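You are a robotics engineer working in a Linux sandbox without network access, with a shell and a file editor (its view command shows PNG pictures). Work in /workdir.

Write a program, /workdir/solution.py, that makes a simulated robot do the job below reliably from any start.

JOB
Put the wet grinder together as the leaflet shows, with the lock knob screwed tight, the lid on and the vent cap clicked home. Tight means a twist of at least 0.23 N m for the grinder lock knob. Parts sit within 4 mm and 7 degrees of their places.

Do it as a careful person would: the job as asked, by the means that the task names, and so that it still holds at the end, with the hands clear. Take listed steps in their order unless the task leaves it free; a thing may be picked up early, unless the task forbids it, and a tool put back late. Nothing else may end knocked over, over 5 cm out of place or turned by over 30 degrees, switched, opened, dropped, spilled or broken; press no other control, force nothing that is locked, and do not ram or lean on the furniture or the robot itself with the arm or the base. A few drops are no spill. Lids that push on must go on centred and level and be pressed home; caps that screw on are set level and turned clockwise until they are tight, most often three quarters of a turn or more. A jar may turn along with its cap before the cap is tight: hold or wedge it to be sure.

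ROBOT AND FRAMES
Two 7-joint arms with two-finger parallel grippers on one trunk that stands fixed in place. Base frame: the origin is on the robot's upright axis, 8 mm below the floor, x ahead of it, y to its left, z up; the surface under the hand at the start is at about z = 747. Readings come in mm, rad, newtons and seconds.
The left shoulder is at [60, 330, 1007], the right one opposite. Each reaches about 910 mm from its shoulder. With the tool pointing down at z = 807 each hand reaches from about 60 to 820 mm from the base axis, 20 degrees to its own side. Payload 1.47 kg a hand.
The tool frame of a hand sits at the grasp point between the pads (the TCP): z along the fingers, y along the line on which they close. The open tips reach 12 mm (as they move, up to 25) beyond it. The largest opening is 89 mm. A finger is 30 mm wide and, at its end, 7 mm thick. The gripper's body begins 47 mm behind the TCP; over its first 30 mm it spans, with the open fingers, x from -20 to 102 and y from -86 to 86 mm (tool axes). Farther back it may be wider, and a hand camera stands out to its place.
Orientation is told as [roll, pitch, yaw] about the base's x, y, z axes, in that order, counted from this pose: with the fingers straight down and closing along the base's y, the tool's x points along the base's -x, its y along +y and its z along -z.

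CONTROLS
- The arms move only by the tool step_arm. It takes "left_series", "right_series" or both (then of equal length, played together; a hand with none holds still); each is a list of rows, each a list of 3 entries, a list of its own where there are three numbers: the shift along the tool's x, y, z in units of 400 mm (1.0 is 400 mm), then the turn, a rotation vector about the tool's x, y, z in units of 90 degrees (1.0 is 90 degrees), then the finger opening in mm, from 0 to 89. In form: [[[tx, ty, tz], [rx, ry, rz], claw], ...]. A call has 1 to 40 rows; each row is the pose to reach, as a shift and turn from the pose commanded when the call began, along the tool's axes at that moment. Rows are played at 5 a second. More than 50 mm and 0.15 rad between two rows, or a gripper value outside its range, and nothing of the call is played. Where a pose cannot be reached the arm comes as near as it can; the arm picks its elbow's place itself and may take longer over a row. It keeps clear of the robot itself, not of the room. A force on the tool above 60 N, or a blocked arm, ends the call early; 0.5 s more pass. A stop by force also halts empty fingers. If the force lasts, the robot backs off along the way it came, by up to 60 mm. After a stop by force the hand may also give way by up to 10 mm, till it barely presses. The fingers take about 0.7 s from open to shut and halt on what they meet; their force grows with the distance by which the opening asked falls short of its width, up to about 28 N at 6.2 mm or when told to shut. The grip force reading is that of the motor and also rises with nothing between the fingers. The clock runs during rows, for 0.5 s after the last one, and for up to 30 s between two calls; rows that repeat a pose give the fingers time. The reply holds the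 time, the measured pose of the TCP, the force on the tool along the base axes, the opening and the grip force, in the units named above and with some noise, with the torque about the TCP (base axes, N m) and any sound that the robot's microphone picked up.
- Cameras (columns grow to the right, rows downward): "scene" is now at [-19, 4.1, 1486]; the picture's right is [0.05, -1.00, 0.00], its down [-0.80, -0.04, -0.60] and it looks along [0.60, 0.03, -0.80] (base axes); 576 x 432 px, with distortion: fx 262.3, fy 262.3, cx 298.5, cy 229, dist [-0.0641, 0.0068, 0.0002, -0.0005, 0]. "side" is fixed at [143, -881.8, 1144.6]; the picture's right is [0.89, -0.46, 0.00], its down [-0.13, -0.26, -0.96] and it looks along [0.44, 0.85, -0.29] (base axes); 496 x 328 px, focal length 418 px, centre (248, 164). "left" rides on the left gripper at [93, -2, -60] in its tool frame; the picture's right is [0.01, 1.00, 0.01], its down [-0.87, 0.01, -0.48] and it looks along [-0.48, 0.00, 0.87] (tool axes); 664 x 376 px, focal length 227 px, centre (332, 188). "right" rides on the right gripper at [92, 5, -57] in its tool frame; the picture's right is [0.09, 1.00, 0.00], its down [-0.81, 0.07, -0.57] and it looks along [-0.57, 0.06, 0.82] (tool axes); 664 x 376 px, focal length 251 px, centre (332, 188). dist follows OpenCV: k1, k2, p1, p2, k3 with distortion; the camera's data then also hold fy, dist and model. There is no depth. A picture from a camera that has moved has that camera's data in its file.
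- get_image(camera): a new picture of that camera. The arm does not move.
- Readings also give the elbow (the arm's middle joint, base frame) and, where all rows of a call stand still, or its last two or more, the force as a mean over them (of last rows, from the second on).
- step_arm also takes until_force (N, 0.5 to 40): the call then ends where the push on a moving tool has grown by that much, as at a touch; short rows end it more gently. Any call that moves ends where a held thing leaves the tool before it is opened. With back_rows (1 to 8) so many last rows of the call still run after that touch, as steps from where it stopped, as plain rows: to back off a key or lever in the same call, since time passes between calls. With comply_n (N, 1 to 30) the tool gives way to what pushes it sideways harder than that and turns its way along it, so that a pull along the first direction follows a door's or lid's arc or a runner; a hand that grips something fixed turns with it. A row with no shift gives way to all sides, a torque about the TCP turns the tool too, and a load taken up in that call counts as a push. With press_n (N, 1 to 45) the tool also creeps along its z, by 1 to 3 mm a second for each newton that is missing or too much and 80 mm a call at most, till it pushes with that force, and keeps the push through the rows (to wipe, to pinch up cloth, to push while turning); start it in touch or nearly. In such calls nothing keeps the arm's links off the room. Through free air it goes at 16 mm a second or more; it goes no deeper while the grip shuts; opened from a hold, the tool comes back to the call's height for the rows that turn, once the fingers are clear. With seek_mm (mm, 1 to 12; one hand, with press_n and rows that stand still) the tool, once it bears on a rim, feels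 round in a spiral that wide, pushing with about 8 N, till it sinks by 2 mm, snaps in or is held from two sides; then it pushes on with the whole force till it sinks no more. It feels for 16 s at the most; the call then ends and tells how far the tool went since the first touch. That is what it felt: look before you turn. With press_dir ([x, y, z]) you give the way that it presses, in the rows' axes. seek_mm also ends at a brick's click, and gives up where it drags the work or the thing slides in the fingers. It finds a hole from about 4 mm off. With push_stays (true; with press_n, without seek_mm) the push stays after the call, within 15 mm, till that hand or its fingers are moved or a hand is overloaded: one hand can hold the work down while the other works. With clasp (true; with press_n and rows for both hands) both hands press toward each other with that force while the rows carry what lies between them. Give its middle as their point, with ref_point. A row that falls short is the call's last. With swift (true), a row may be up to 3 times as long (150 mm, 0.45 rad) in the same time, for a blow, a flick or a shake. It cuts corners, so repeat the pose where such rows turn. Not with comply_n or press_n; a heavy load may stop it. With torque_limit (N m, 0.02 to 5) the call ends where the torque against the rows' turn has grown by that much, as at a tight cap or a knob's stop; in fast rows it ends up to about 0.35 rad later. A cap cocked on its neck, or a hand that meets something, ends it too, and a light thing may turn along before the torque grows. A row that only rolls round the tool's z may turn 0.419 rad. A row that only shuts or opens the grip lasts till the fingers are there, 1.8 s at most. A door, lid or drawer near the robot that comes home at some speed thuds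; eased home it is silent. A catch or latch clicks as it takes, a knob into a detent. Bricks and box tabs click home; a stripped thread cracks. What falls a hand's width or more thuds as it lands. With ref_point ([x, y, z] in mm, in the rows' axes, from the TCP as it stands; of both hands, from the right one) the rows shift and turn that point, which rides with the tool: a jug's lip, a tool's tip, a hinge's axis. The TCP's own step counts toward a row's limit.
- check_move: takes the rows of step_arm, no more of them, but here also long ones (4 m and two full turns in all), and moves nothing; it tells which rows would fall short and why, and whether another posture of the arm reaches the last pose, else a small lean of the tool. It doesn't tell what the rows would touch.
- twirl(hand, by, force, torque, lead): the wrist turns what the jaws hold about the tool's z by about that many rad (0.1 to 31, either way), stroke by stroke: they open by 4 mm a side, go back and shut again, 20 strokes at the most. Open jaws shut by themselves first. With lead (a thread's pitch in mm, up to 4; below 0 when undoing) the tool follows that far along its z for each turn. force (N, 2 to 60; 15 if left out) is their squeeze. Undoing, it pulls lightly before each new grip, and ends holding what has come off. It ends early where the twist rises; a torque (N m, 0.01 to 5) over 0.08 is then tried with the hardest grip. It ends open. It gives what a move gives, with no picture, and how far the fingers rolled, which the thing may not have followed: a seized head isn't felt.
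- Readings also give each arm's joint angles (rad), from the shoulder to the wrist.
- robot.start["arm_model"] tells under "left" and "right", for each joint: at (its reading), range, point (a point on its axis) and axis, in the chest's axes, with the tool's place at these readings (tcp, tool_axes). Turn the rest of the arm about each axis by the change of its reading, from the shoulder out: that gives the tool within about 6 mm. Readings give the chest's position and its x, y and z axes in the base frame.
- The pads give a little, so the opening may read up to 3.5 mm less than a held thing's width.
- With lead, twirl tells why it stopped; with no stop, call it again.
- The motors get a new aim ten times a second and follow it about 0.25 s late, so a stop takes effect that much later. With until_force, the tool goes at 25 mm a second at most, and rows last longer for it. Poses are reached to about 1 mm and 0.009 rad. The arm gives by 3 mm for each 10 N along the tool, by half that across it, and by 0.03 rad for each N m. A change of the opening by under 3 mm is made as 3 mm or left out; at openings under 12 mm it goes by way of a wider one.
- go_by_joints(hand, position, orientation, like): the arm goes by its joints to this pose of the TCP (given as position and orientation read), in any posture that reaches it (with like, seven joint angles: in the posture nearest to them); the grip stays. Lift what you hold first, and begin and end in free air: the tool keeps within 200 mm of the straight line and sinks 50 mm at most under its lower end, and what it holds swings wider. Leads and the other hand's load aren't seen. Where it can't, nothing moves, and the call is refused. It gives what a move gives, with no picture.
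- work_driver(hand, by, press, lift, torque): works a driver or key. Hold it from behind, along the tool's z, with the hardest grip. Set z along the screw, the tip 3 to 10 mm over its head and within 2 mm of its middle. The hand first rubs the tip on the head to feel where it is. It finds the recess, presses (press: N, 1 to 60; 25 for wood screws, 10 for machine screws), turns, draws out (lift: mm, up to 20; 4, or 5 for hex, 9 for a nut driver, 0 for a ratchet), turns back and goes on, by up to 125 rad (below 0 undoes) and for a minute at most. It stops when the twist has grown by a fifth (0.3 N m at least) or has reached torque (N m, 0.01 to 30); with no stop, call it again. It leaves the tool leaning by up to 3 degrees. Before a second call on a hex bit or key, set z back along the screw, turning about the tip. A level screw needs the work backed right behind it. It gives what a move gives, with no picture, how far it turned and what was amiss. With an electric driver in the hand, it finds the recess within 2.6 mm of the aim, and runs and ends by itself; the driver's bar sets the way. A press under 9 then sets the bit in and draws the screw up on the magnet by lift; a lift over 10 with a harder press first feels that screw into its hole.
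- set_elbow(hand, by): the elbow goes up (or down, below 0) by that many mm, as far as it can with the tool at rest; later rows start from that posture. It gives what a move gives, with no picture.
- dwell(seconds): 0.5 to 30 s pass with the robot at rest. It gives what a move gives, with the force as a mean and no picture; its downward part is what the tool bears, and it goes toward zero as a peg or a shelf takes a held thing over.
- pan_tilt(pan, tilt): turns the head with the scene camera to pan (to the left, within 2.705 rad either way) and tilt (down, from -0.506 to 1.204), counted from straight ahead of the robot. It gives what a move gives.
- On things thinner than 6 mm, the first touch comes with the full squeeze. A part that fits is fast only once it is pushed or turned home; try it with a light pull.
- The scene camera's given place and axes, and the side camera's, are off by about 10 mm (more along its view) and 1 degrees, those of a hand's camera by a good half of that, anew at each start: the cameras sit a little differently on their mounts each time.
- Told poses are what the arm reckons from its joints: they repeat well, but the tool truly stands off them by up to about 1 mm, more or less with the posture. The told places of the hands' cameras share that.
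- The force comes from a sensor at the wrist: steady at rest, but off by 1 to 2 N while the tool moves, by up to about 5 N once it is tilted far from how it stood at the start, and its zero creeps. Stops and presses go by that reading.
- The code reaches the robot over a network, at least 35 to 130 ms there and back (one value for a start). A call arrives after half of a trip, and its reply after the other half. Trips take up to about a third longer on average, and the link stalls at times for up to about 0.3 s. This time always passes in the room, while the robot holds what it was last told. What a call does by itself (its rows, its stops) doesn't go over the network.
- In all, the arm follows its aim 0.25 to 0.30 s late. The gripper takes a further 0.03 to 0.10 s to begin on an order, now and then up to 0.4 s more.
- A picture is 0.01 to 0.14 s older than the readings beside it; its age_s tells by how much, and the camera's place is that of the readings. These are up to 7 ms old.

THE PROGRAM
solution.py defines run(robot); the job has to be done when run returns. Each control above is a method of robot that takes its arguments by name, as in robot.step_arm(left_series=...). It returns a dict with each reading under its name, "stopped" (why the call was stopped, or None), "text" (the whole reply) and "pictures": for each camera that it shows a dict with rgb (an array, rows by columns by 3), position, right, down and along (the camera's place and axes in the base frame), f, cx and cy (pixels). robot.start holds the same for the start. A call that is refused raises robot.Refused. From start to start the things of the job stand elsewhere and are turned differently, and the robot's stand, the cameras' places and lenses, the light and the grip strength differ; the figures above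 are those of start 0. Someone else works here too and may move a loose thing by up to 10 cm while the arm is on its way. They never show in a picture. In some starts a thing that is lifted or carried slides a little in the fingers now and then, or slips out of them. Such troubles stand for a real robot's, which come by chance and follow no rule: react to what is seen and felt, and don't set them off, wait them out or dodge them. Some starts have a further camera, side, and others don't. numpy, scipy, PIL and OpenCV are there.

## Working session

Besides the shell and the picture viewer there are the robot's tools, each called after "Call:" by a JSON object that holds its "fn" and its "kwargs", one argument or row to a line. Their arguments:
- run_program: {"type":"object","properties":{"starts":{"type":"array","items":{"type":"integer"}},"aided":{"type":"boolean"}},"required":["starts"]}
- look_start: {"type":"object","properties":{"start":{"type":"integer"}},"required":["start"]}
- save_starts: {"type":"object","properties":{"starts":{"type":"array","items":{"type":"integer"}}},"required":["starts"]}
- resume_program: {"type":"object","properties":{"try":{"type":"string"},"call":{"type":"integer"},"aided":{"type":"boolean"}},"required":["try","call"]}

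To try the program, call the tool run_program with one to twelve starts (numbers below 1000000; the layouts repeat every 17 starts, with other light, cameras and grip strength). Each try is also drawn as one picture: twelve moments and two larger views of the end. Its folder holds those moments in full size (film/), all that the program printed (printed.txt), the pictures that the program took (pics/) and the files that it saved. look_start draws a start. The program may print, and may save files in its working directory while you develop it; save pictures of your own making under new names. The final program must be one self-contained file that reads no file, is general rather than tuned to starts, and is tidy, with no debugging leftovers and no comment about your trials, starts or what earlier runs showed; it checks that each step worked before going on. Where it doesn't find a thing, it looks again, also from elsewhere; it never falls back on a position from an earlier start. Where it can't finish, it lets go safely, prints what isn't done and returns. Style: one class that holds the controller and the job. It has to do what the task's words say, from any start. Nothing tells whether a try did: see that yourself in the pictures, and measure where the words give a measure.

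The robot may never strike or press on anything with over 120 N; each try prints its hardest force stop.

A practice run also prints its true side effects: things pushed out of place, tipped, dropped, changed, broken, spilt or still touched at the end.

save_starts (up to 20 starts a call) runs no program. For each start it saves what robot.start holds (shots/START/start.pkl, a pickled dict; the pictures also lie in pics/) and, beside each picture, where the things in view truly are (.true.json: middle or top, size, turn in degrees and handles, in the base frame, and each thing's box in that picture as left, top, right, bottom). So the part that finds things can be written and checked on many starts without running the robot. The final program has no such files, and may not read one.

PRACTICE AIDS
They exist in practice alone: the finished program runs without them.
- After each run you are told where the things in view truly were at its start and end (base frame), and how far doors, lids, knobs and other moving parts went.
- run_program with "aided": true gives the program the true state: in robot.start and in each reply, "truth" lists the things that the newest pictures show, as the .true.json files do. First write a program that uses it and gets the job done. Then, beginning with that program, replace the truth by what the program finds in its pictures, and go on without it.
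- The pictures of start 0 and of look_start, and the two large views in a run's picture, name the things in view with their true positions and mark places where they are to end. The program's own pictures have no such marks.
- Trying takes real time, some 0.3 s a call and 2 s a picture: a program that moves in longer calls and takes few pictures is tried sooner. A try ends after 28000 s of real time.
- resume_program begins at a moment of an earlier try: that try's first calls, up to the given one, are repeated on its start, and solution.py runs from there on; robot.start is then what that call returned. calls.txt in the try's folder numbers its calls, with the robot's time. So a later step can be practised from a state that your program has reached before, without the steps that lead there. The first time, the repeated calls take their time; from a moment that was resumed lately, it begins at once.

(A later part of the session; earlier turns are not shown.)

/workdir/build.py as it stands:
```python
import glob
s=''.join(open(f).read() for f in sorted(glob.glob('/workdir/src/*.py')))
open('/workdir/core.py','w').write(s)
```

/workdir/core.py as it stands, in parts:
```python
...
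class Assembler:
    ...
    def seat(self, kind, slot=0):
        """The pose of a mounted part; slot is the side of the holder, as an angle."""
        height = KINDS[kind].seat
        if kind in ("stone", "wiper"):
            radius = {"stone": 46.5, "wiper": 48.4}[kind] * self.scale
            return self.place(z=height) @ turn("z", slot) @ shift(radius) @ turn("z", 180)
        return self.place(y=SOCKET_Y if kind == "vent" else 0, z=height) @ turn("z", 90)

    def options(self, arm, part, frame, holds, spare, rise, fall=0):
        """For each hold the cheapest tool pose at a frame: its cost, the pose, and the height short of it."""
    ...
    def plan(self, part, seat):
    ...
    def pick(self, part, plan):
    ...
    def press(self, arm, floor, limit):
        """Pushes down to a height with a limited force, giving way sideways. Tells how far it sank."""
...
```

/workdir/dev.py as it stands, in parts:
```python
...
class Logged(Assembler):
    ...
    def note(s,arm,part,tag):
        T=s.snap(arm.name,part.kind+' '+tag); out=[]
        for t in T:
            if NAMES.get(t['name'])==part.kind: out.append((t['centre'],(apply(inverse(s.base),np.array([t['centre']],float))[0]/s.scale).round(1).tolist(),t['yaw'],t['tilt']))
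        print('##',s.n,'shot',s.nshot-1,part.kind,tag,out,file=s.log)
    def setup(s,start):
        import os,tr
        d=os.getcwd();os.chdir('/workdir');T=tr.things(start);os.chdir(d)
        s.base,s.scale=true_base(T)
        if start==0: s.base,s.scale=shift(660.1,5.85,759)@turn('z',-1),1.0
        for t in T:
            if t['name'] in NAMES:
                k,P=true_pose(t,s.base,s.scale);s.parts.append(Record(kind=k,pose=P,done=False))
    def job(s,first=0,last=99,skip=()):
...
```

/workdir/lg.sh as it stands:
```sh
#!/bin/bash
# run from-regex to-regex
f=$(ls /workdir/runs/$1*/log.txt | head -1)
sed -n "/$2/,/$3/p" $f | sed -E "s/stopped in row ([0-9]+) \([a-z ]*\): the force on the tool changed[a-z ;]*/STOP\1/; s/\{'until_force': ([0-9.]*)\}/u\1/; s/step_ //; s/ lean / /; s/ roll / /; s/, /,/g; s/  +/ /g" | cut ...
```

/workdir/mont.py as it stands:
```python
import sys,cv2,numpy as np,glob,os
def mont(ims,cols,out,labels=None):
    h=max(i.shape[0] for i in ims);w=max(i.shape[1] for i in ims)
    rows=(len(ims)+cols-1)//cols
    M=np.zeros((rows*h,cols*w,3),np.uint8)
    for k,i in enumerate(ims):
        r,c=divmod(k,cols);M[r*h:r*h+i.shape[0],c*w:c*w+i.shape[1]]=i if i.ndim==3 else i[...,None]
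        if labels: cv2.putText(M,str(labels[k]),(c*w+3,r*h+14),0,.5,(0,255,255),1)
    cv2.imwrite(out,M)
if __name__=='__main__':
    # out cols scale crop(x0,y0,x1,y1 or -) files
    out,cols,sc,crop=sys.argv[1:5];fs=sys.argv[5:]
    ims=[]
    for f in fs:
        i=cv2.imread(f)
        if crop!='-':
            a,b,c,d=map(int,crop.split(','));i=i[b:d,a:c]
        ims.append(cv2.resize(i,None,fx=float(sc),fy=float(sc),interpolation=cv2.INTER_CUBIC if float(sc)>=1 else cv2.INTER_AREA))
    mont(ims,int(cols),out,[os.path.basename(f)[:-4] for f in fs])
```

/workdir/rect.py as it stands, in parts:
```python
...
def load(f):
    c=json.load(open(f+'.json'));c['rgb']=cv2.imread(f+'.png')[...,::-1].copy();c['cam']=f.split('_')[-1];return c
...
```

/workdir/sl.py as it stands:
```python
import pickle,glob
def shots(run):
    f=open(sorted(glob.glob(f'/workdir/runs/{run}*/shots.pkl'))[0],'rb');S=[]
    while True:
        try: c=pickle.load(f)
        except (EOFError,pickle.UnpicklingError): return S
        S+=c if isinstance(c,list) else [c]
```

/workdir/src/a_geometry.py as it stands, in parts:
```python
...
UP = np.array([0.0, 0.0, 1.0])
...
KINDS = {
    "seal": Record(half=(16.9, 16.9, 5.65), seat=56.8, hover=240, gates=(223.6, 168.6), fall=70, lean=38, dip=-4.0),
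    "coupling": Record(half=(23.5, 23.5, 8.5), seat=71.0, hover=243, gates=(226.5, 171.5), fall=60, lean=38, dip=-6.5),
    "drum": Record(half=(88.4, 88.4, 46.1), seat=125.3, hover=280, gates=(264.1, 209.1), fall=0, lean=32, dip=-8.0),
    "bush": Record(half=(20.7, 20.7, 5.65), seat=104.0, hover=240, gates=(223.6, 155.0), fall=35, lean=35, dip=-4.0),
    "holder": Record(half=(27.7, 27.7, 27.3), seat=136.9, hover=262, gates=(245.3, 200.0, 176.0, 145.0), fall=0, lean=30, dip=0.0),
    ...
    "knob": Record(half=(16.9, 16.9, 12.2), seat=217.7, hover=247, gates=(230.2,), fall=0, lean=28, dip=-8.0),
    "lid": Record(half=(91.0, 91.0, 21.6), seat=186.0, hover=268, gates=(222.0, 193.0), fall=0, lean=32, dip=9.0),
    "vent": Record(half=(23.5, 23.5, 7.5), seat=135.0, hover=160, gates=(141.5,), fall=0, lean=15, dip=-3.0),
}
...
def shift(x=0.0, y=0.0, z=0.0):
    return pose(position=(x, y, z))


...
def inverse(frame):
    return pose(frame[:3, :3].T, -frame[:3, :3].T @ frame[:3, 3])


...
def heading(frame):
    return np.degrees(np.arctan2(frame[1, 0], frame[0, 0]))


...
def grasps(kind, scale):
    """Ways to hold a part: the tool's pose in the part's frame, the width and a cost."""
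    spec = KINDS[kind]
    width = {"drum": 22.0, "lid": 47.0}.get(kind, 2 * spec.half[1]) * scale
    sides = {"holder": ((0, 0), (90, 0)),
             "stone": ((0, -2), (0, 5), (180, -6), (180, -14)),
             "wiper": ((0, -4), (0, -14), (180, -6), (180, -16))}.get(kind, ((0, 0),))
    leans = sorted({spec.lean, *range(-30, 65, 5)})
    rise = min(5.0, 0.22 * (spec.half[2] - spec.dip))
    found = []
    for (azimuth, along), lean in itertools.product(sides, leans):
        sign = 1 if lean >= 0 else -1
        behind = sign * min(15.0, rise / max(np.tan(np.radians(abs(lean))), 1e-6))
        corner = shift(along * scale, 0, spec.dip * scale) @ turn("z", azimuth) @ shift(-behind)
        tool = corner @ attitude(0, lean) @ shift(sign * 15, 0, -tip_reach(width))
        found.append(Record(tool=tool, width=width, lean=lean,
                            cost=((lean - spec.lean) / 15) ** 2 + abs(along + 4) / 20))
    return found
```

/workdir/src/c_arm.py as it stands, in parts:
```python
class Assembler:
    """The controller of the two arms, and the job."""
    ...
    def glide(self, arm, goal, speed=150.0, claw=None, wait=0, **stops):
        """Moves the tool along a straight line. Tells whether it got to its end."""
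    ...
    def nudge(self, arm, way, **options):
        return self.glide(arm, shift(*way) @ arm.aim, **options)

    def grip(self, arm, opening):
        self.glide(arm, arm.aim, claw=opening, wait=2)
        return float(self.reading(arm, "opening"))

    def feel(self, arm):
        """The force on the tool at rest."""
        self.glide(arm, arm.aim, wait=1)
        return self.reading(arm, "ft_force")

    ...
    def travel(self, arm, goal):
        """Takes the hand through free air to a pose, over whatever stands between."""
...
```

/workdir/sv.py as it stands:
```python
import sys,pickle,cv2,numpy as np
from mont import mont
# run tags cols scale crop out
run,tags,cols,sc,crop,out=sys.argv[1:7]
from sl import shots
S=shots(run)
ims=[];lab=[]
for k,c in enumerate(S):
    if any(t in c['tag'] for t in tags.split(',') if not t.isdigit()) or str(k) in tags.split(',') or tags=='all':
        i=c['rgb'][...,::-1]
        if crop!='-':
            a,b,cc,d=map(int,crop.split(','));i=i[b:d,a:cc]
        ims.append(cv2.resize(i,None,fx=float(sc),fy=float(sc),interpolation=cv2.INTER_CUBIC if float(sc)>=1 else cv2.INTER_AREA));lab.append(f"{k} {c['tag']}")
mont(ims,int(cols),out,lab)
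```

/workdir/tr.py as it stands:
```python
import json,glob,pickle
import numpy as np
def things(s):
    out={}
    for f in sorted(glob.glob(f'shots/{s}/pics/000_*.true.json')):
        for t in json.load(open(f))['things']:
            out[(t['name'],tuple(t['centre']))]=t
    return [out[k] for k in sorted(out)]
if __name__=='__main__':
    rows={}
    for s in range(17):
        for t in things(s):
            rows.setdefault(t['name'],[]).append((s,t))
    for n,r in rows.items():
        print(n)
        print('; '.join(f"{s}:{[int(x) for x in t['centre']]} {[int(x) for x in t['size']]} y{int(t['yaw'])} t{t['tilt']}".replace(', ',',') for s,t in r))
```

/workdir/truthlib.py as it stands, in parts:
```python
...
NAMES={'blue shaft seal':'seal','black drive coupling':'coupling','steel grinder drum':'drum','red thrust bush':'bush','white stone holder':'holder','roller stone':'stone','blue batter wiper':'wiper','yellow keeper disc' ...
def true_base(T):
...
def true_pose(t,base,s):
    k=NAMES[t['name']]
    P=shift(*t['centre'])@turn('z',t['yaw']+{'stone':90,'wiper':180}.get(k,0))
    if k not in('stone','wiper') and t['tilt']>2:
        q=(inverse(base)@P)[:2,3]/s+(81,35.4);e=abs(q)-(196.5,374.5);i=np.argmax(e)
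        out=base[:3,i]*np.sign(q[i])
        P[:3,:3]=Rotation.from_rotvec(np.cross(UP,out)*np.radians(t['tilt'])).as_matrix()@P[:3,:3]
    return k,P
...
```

```bash
cd /workdir; tail -7 runs/015*/log.txt | cut -c1-180; python3 sv.py 015 3,4,lid 2 1 - v/a.png
```

```text
144 927.0 step_ r [ 660.1 -307.7  876.1] az -42 lean 30 roll -0 F [-0.6, 0.1, -0.3] [0.0, -0.06, 0.0] o 61.2 0.1   {'stops so far': 5}
## 145 shot 10 lid above [([664.0, -310.0, 780.0], [9.4, -315.7, 21.0], 108.0, 0)]
146 928.2 step_ r [ 660.7 -307.8  841.2] az -42 lean 30 roll 0 F [-0.6, 0.0, 0.0] [0.04, -0.04, 0.01] o 61.2 0.2   {'stops so far': 5}
147 929.8 step_ r [ 660.7 -306.9  820.3] az -42 lean 30 roll 0 F [-0.6, -0.1, -0.1] [0.04, -0.05, 0.02] o 61.2 0.2 {'until_force': 3}  {'stops so far': 5}
148 930.8 step_ r [ 660.7 -308.2  815.8] az -42 lean 30 roll -0 F [-0.4, -0.1, -0.1] [0.04, -0.02, 0.01] o 61.2 0.0 {'until_force': 3}  {'stops so far': 5}
149 932.4 step_ r [ 660.7 -307.1  816. ] az -42 lean 30 roll -0 F [-0.7, 0.4, 0.3] [-0.04, 0.03, -0.03] o 50.8 27.4   {'stops so far': 5}
## 150 shot 11 lid gripped [([664.0, -310.0, 780.0], [9.4, -315.7, 21.0], 108.0, 0)]
```

View /workdir/v/a.png

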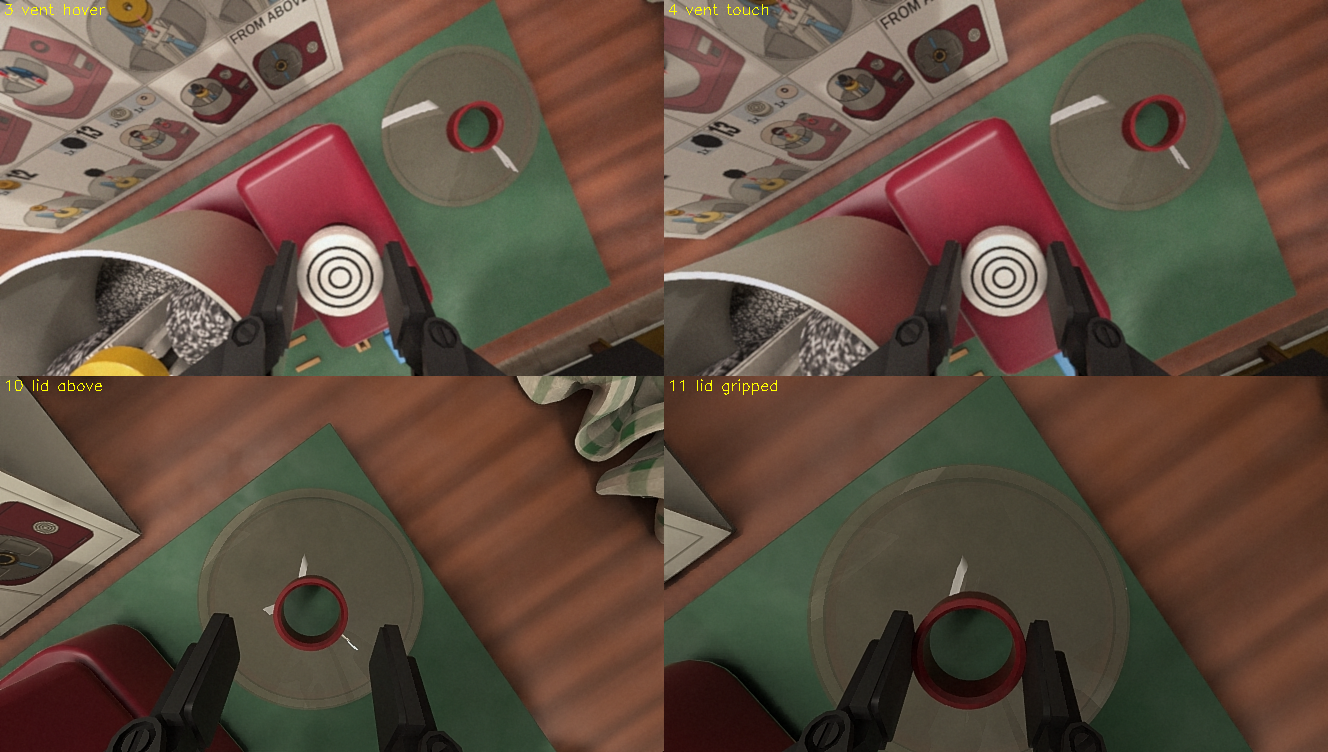

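```bash
cd /workdir; sed -i 's/"lid": 47.0/"lid": 51.0/; s/seat=135.0/seat=137.2/' src/a_geometry.py; python3 build.py; grep -E " (927.0|932.4) s" runs/015_start0/calls.txt; cat > solution.py <<'E'
import sys; sys.path.insert(0,'/workdir')
from dev import *
def run(robot):
    A=Logged(robot);A.setup(0)
    A.arms['right'].claw=33
    A.job(99,13,skip=(7,))
    arm=A.arms['left'];A.grip(arm,42);A.nudge(arm,50*UP)
    for k in ('lid',):
        p=[p for p in A.parts if p.kind==k][0];seat=A.seat(k);b=A.plan(p,seat);arm=b.arm
        A.pick(p,b);sp=KINDS[k];T=b.give.tool
        A.travel(arm,shift(z=sp.hover-sp.seat)@T);arm.bias=A.feel(arm);A.note(arm,p,'hover')
        A.glide(arm,shift(z=14)@T,speed=25,until_force=3);A.note(arm,p,'hover')
        A.glide(arm,shift(z=-8)@T,speed=6,until_force=3);A.note(arm,p,'touch')
        A.press(arm,T[2,3]-10,16);A.note(arm,p,'pressed')
        for d in ((3,0,0),(-6,0,0),(3,0,0),(0,3,0),(0,-6,0),(0,3,0)): A.nudge(arm,d,speed=4,until_force=4)
        A.nudge(arm,12*UP,speed=4,until_force=4);A.nudge(arm,-14*UP,speed=4,until_force=4)
        A.grip(arm,b.hold.width+8);arm.held=None;p.pose=seat;A.nudge(arm,40*UP);A.note(arm,p,'released')
        A.grip(arm,40);arm.bias=A.feel(arm);A.nudge(arm,-40*UP,speed=10,until_force=3);A.press(arm,700,36);A.note(arm,p,'pushed');A.nudge(arm,40*UP)
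        A.travel(arm,arm.rest)
E
```

```text
725 927.0 s step_arm
726 927.0 s get_image
730 932.4 s step_arm
```

Call:
{"fn": "resume_program", "kwargs": {
  "try": "014_start0",
  "call": 581,
  "aided": true
}}

```text
start 0: the program ran to its end; ended at 902 s after 105 calls; force stops 0; side effects: none; picture: runs/016_start0/film.png
truly, at the start (base frame, mm): blue shaft seal middle [533.0, 343.0, 764.0], turned 130.0 degrees; black drive coupling middle [377.0, 147.0, 764.0], turned -71.0 degrees; steel grinder drum middle [698.0, 341.0, 805.0], turned 119.0 degrees; red thrust bush middle [440.0, 281.0, 764.0], turned 101.0 degrees; white stone holder middle [529.0, 211.0, 786.0], turned 165.0 degrees; roller stone middle [503.0, 106.0, 790.0], turned -1.0 degrees; blue batter wiper middle [508.0, -55.0, 790.0], turned -178.0 degrees; roller stone middle [501.0, 16.0, 790.0], turned 179.0 degrees; blue batter wiper middle [505.0, -122.0, 791.0], turned 179.0 degrees; yellow keeper disc middle [422.0, -343.0, 764.0], turned -62.0 degrees; pressure spring middle [470.0, -336.0, 769.0], turned -67.0 degrees; brass spring collar middle [535.0, -434.0, 753.0], turned -107.0 degrees; clear grinder lid middle [663.0, -310.0, 780.0], turned 108.0 degrees; grinder lock knob middle [368.0, -166.0, 761.0], turned -19.0 degrees; white vent cap middle [437.0, -273.0, 766.0], turned 66.0 degrees; wet grinder base middle [659.0, -41.0, 868.0], turned -91.0 degrees
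truly, at the end (base frame, mm): steel grinder drum middle [660.0, 6.0, 884.0], turned 29.0 degrees; white stone holder middle [661.0, 6.0, 895.0], turned 89.0 degrees; roller stone middle [661.0, -40.0, 888.0], turned 1.0 degrees; blue batter wiper middle [612.0, 7.0, 891.0], turned 179.0 degrees; roller stone middle [662.0, 52.0, 888.0], turned 178.0 degrees; blue batter wiper middle [505.0, -122.0, 791.0], turned 179.0 degrees; yellow keeper disc middle [661.0, 6.0, 928.0], turned -33.0 degrees; pressure spring middle [661.0, 5.0, 943.0], turned -48.0 degrees; brass spring collar middle [661.0, 7.0, 959.0], turned -2.0 degrees; clear grinder lid middle [659.0, 5.0, 944.0], turned 179.0 degrees; grinder lock knob middle [660.0, 6.0, 976.0], turned -24.0 degrees; white vent cap middle [437.0, -273.0, 766.0], turned 66.0 degrees
```

```bash
cd /workdir; ./lg.sh 016 'lid gripped' 'xxxx' 200 | sed -E 's/\] \[[-0-9.,]*\] o/] o/' | awk 'NR<14 || (NR>20 && NR<42) || /##|heard/'; grep -o '"[a-z_]*":' runs/016*/pics/*.json | cut -d: -f2 | sort | uniq | tr '\n' ' '
```

```text
## 11 shot 1 lid gripped [([663.0,-310.0,780.0],[8.4,-315.8,21.0],108.0,0)]
12 793.5 r [ 660.5 -307.6 828.4] az -42 30 -0 F [-0.4,-0.3,-1.0] o 50.8 27.1 
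13 794.7 r [ 660.5 -308.4 877.5] az -42 30 -0 F [-0.5,0.0,-1.2] o 50.8 27.5 
## 14 shot 2 lid lifted [([663.0,-310.0,841.0],[8.4,-315.8,82.0],108.0,0)]
15 796.2 go_by r [ 660.9 -308. 1049.2] az -42 30 -0 F [-0.2,-0.1,-1.2] o 50.8 27.5 
16 798.3 go_by r [ 657.7 5. 1108.9] az 29 30 0 F [-0.4,-0.7,-1.0] o 50.8 27.9 
17 799.2 go_by r [ 657.7 4. 1064.3] az 29 30 0 F [-0.6,-0.4,-1.0] o 50.8 27.6 
18 800.2 r [ 657.8 4.1 1063.2] az 29 30 -0 F [-0.5,-0.3,-1.1] o 50.8 27.6 
## 19 shot 3 lid hover [([661.0,7.0,1027.0],[0.9,1.2,268.0],179.0,0)]
20 803.7 r [657.3 4.7 994.9] az 29 30 -0 F [-0.3,-0.1,-0.8] o 50.8 27.3 u3 
## 21 shot 4 lid hover [([660.0,7.0,959.0],[-0.1,1.1,200.0],179.0,0)]
22 806.5 r [657.9 4.2 985.3] az 29 30 -0 F [-0.6,-0.7,-1.0] o 50.8 27.0 u3 STOP11
## 23 shot 5 lid touch [([661.0,7.0,949.0],[0.9,1.2,190.0],179.0,0)]
## 27 shot 6 lid pressed [([660.0,7.0,944.0],[-0.1,1.1,185.0],179.0,0)]
31 815.9 r [657. 4.4 980.9] az 29 30 0 F [-0.8,-1.4,-1.2] o 50.8 27.7 u4 STOP4
32 818.3 r [656.5 1.3 980.8] az 29 30 0 F [-0.8,0.9,-0.5] o 50.8 27.6 u4 STOP8
33 819.7 r [657.6 3.8 980.5] az 29 30 0 F [-0.5,-0.5,-0.7] o 50.8 27.3 u4 
34 823.5 r [657.3 3.6 992.5] az 29 30 0 F [-0.2,-0.1,-1.2] o 50.8 27.6 u4 
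35 827.7 r [657.3 4. 980.5] az 29 30 0 F [-0.3,-0.3,1.3] o 50.8 27.7 u4 
36 829.1 r [657.3 3.7 979. ] az 29 30 0 F [-0.4,-0.2,-0.6] o 58.7 0.0 
37 830.1 r [ 657.3 4.1 1018.9] az 29 30 0 F [-0.3,-0.2,-0.9] o 58.7 0.1 
## 38 shot 7 lid released [([660.0,7.0,944.0],[-0.1,1.1,185.0],179.0,0)]
39 831.6 r [ 657.4 4.3 1019.1] az 29 30 0 F [-0.4,-0.2,-0.5] o 39.6 0.0 
40 832.6 r [ 657.4 4.3 1019.1] az 29 30 0 F [-0.1,-0.2,-0.5] o 39.6 0.1 
41 836.2 r [657.5 4.3 994.3] az 29 30 0 F [-0.6,-0.4,0.1] o 40.0 0.3 u3 STOP16
42 837.0 r [657.6 4.4 994.2] az 29 30 0 F [-0.3,-0.4,2.1] o 40.0 0.1 u14 
43 837.8 r [657.6 4.4 994.2] az 29 30 0 F [-1.3,-0.9,4.2] o 40.0 0.8 u14 
44 838.6 r [657.5 4.4 994.1] az 29 30 0 F [-0.3,-0.8,6.7] o 40.0 0.6 u14 
45 839.4 r [657.4 4.3 994. ] az 29 31 0 F [-0.3,0.0,8.3] o 40.0 0.1 u14 
46 840.2 r [657.4 4.5 993.9] az 29 31 0 F [-2.1,-1.5,11.2] o 40.5 1.5 u14 
47 841.0 r [657.4 4.4 993.8] az 29 31 0 F [-3.0,-1.7,14.0] o 40.7 2.2 u14 
48 842.4 r [657.4 5.8 993.2] az 29 31 -0 F [-3.0,-0.9,17.6] o 41.1 3.9 u14 
49 843.7 r [657.5 5.1 992.5] az 29 32 -0 F [-2.0,-0.6,19.6] o 37.6 3.8 u14 
50 844.5 r [657.5 5.3 992. ] az 29 32 -0 F [-2.6,-1.1,23.4] o 38.5 5.5 u14 
51 845.3 r [657.4 5.6 991.1] az 29 32 -0 F [-4.3,-1.7,27.2] o 38.7 6.2 u14 
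## 103 shot 8 lid pushed [([660.0,4.0,944.0],[-0.1,-1.9,185.0],179.0,0)]
"age_s" "along" "cx" "cy" "down" "f" "position" "right" 
```

View /workdir/runs/016_start0/film.png

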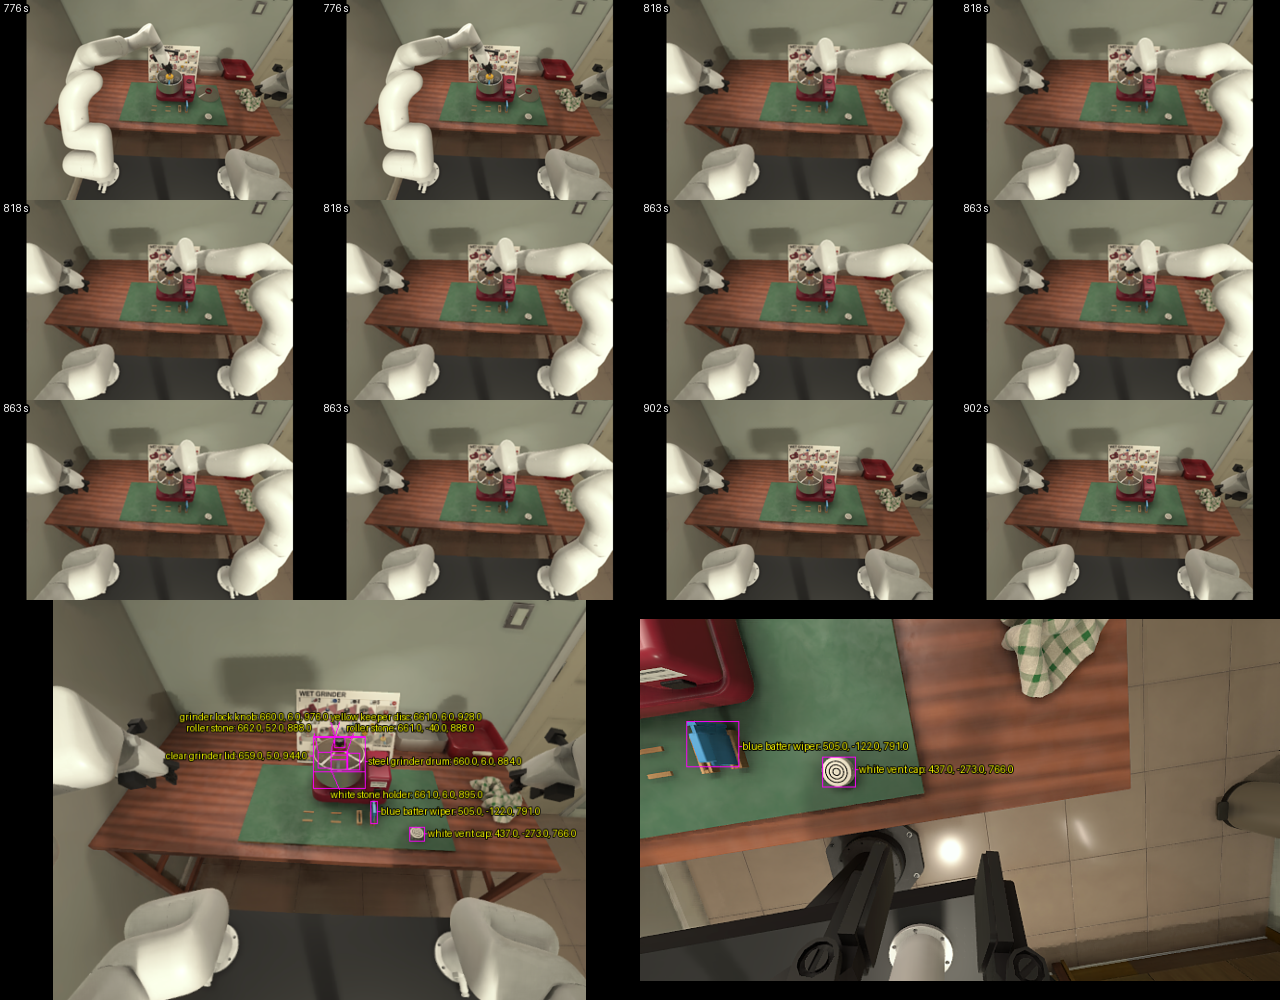

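```bash
cd /workdir; sed -i 's/seat=186.0, hover=268, gates=(222.0, 193.0)/seat=185.0, hover=262, gates=(222.0, 190.0)/' src/a_geometry.py; python3 build.py
cat > off.py <<'E'
import pickle,time,sys
from truthlib import *
from tr import things
def world(s):
    A=Assembler(Record(start=pickle.load(open(f'shots/{s}/start.pkl','rb'))))
    T=things(s);A.base,A.scale=true_base(T)
    for t in T:
        if t['name'] in NAMES:
            k,P=true_pose(t,A.base,A.scale);A.parts.append(Record(kind=k,pose=P,done=False))
    return A
E
cat > t1.py <<'E'
from off import *
for s in range(17):
    A=world(s)
    for k,slot in [('seal',0),('coupling',0),('drum',0),('bush',0),('holder',0),('stone',90),('stone',-90)]:
        c=[p for p in A.parts if p.kind==k and not p.done]
        if not c: c=[Record(kind=k)];A.parts+=c
        c[0].pose=A.seat(k,slot);c[0].done=True
    W=[p for p in A.parts if p.kind=='wiper']
    print(s,A.base[:3,3].round(),round(heading(A.base)),[((inverse(A.base)@p.pose)[:2,3]/A.scale).round().tolist()+[round(heading(inverse(A.base)@p.pose))] for p in W])
    holds=grasps('wiper',A.scale);n=len(holds)//4
    def show(fr,p,spare,rise,fall):
        o=[A.options(arm,p,fr,holds,spare,rise,fall) for arm in A.arms.values()]
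        ok=np.isfinite([[x.cost for x in r] for r in o]).any(0).reshape(4,n)
        return [(lambda l:(min(l),max(l)) if l else '-')([h.lean for h,k in zip(holds,r) if k]) for r in ok]
    print('    far',show(A.seat('wiper',0),W[0],6,87,24),'near',show(A.seat('wiper',180),W[0],6,87,24),*[('take',show(p.pose,p,14,60,0)) for p in W if s<2])
E
python3 t1.py
```

```text
0 [660.   6. 759.] -1 [[-153.0, -131.0, 0], [-151.0, -64.0, 3]]
    far [(-30, -15), (-30, -15), (15, 35), (15, 40)] near [(-5, 60), (-10, 60), (-30, 5), (-30, 10)] ('take', [(5, 60), (5, 60), (-30, 15), (-30, 15)]) ('take', [(20, 60), (15, 60), (-30, 5), (-30, 10)])
1 [751. -19. 751.] -3 [[-155.0, -142.0, -1], [-147.0, -103.0, -12]]
    far ['-', '-', (35, 35), (35, 40)] near [(10, 60), (10, 60), (-30, -10), (-30, -5)] ('take', [(10, 60), (10, 60), (-30, 10), (-30, 15)]) ('take', [(10, 60), (10, 60), (-30, 10), (-30, 10)])
2 [615.  70. 746.] 4 [[-169.0, -107.0, -2], [-154.0, -81.0, 0]]
    far [(-30, 0), (-30, 0), (0, 35), (0, 40)] near [(-25, 60), (-25, 60), (-30, 25), (-30, 25)]
3 [656.  45. 743.] -2 [[-152.0, -132.0, 0], [-152.0, -72.0, -4]]
    far [(-25, -10), (-30, -10), (10, 35), (10, 40)] near [(-10, 60), (-15, 60), (-30, 10), (-30, 15)]
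4 [619.  17. 742.] 5 [[-163.0, -65.0, 10], [-156.0, -113.0, 8]]
    far [(-30, -5), (-30, -5), (5, 35), (5, 40)] near [(-20, 60), (-20, 60), (-30, 20), (-30, 20)]
5 [692.   7. 758.] 10 [[-156.0, -101.0, 4], [-154.0, -129.0, 0]]
    far [(-25, -20), (-30, -25), (20, 35), (25, 40)] near [(0, 60), (0, 60), (-30, 0), (-30, 0)]
6 [609.  49. 745.] 8 [[-153.0, -63.0, -3], [-151.0, -112.0, 1]]
    far [(-30, 0), (-30, 0), (0, 35), (0, 40)] near [(-25, 60), (-25, 60), (-30, 25), (-30, 30)]
7 [ 608. -129.  755.] -11 [[-156.0, -115.0, -9], [-154.0, -81.0, 0]]
    far [(-20, 5), (-30, 5), (-5, 35), (-5, 40)] near [(-20, 60), (-30, 60), (-30, 30), (-30, 35)]
8 [660.  33. 745.] -7 [[-155.0, -128.0, 0], [-149.0, -68.0, -2]]
    far [(-20, -10), (-30, -15), (10, 35), (15, 40)] near [(-10, 60), (-10, 60), (-30, 10), (-30, 10)]
9 [590.  47. 748.] -2 [[-163.0, -63.0, 16], [-152.0, -131.0, 0]]
    far [(-25, 5), (-30, 0), (-5, 35), (0, 40)] near [(-25, 60), (-30, 60), (-30, 25), (-30, 30)]
10 [588. 134. 756.] 3 [[-154.0, -82.0, 0], [-151.0, -117.0, -1]]
    far [(-20, 10), (-30, 5), (-10, 35), (-5, 40)] near [(-20, 60), (-30, 60), (-30, 35), (-30, 40)]
11 [629.  67. 746.] 2 [[-158.0, -62.0, -3], [-154.0, -130.0, 0]]
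    far [(-25, 0), (-30, -5), (0, 35), (5, 40)] near [(-20, 60), (-20, 60), (-30, 20), (-30, 25)]
12 [581.  63. 742.] 6 [[-153.0, -84.0, 0], [-153.0, -131.0, 0]]
    far [(-20, 10), (-30, 5), (-10, 35), (-5, 40)] near [(-20, 60), (-30, 60), (-30, 35), (-30, 35)]
13 [662.  58. 756.] 6 [[-141.0, -100.0, 10], [-141.0, -133.0, 2]]
    far [(-30, -10), (-30, -10), (10, 35), (10, 40)] near [(-10, 60), (-15, 60), (-30, 10), (-30, 15)]
14 [591.  95. 761.] 5 [[-171.0, -146.0, 0], [-163.0, -61.0, 11]]
    far [(-20, 5), (-30, 5), (-5, 35), (-5, 40)] near [(-20, 60), (-30, 60), (-30, 30), (-30, 35)]
15 [708.  -5. 744.] -7 [[-151.0, -156.0, -14], [-157.0, -97.0, 7]]
    far [(-30, -25), (-30, -25), (25, 35), (25, 40)] near [(0, 60), (0, 60), (-30, 0), (-30, 0)]
16 [653.  82. 752.] -5 [[-154.0, -129.0, 0], [-157.0, -98.0, 4]]
    far [(-25, -5), (-30, -10), (5, 35), (10, 40)] near [(-15, 60), (-15, 60), (-30, 15), (-30, 15)]
```

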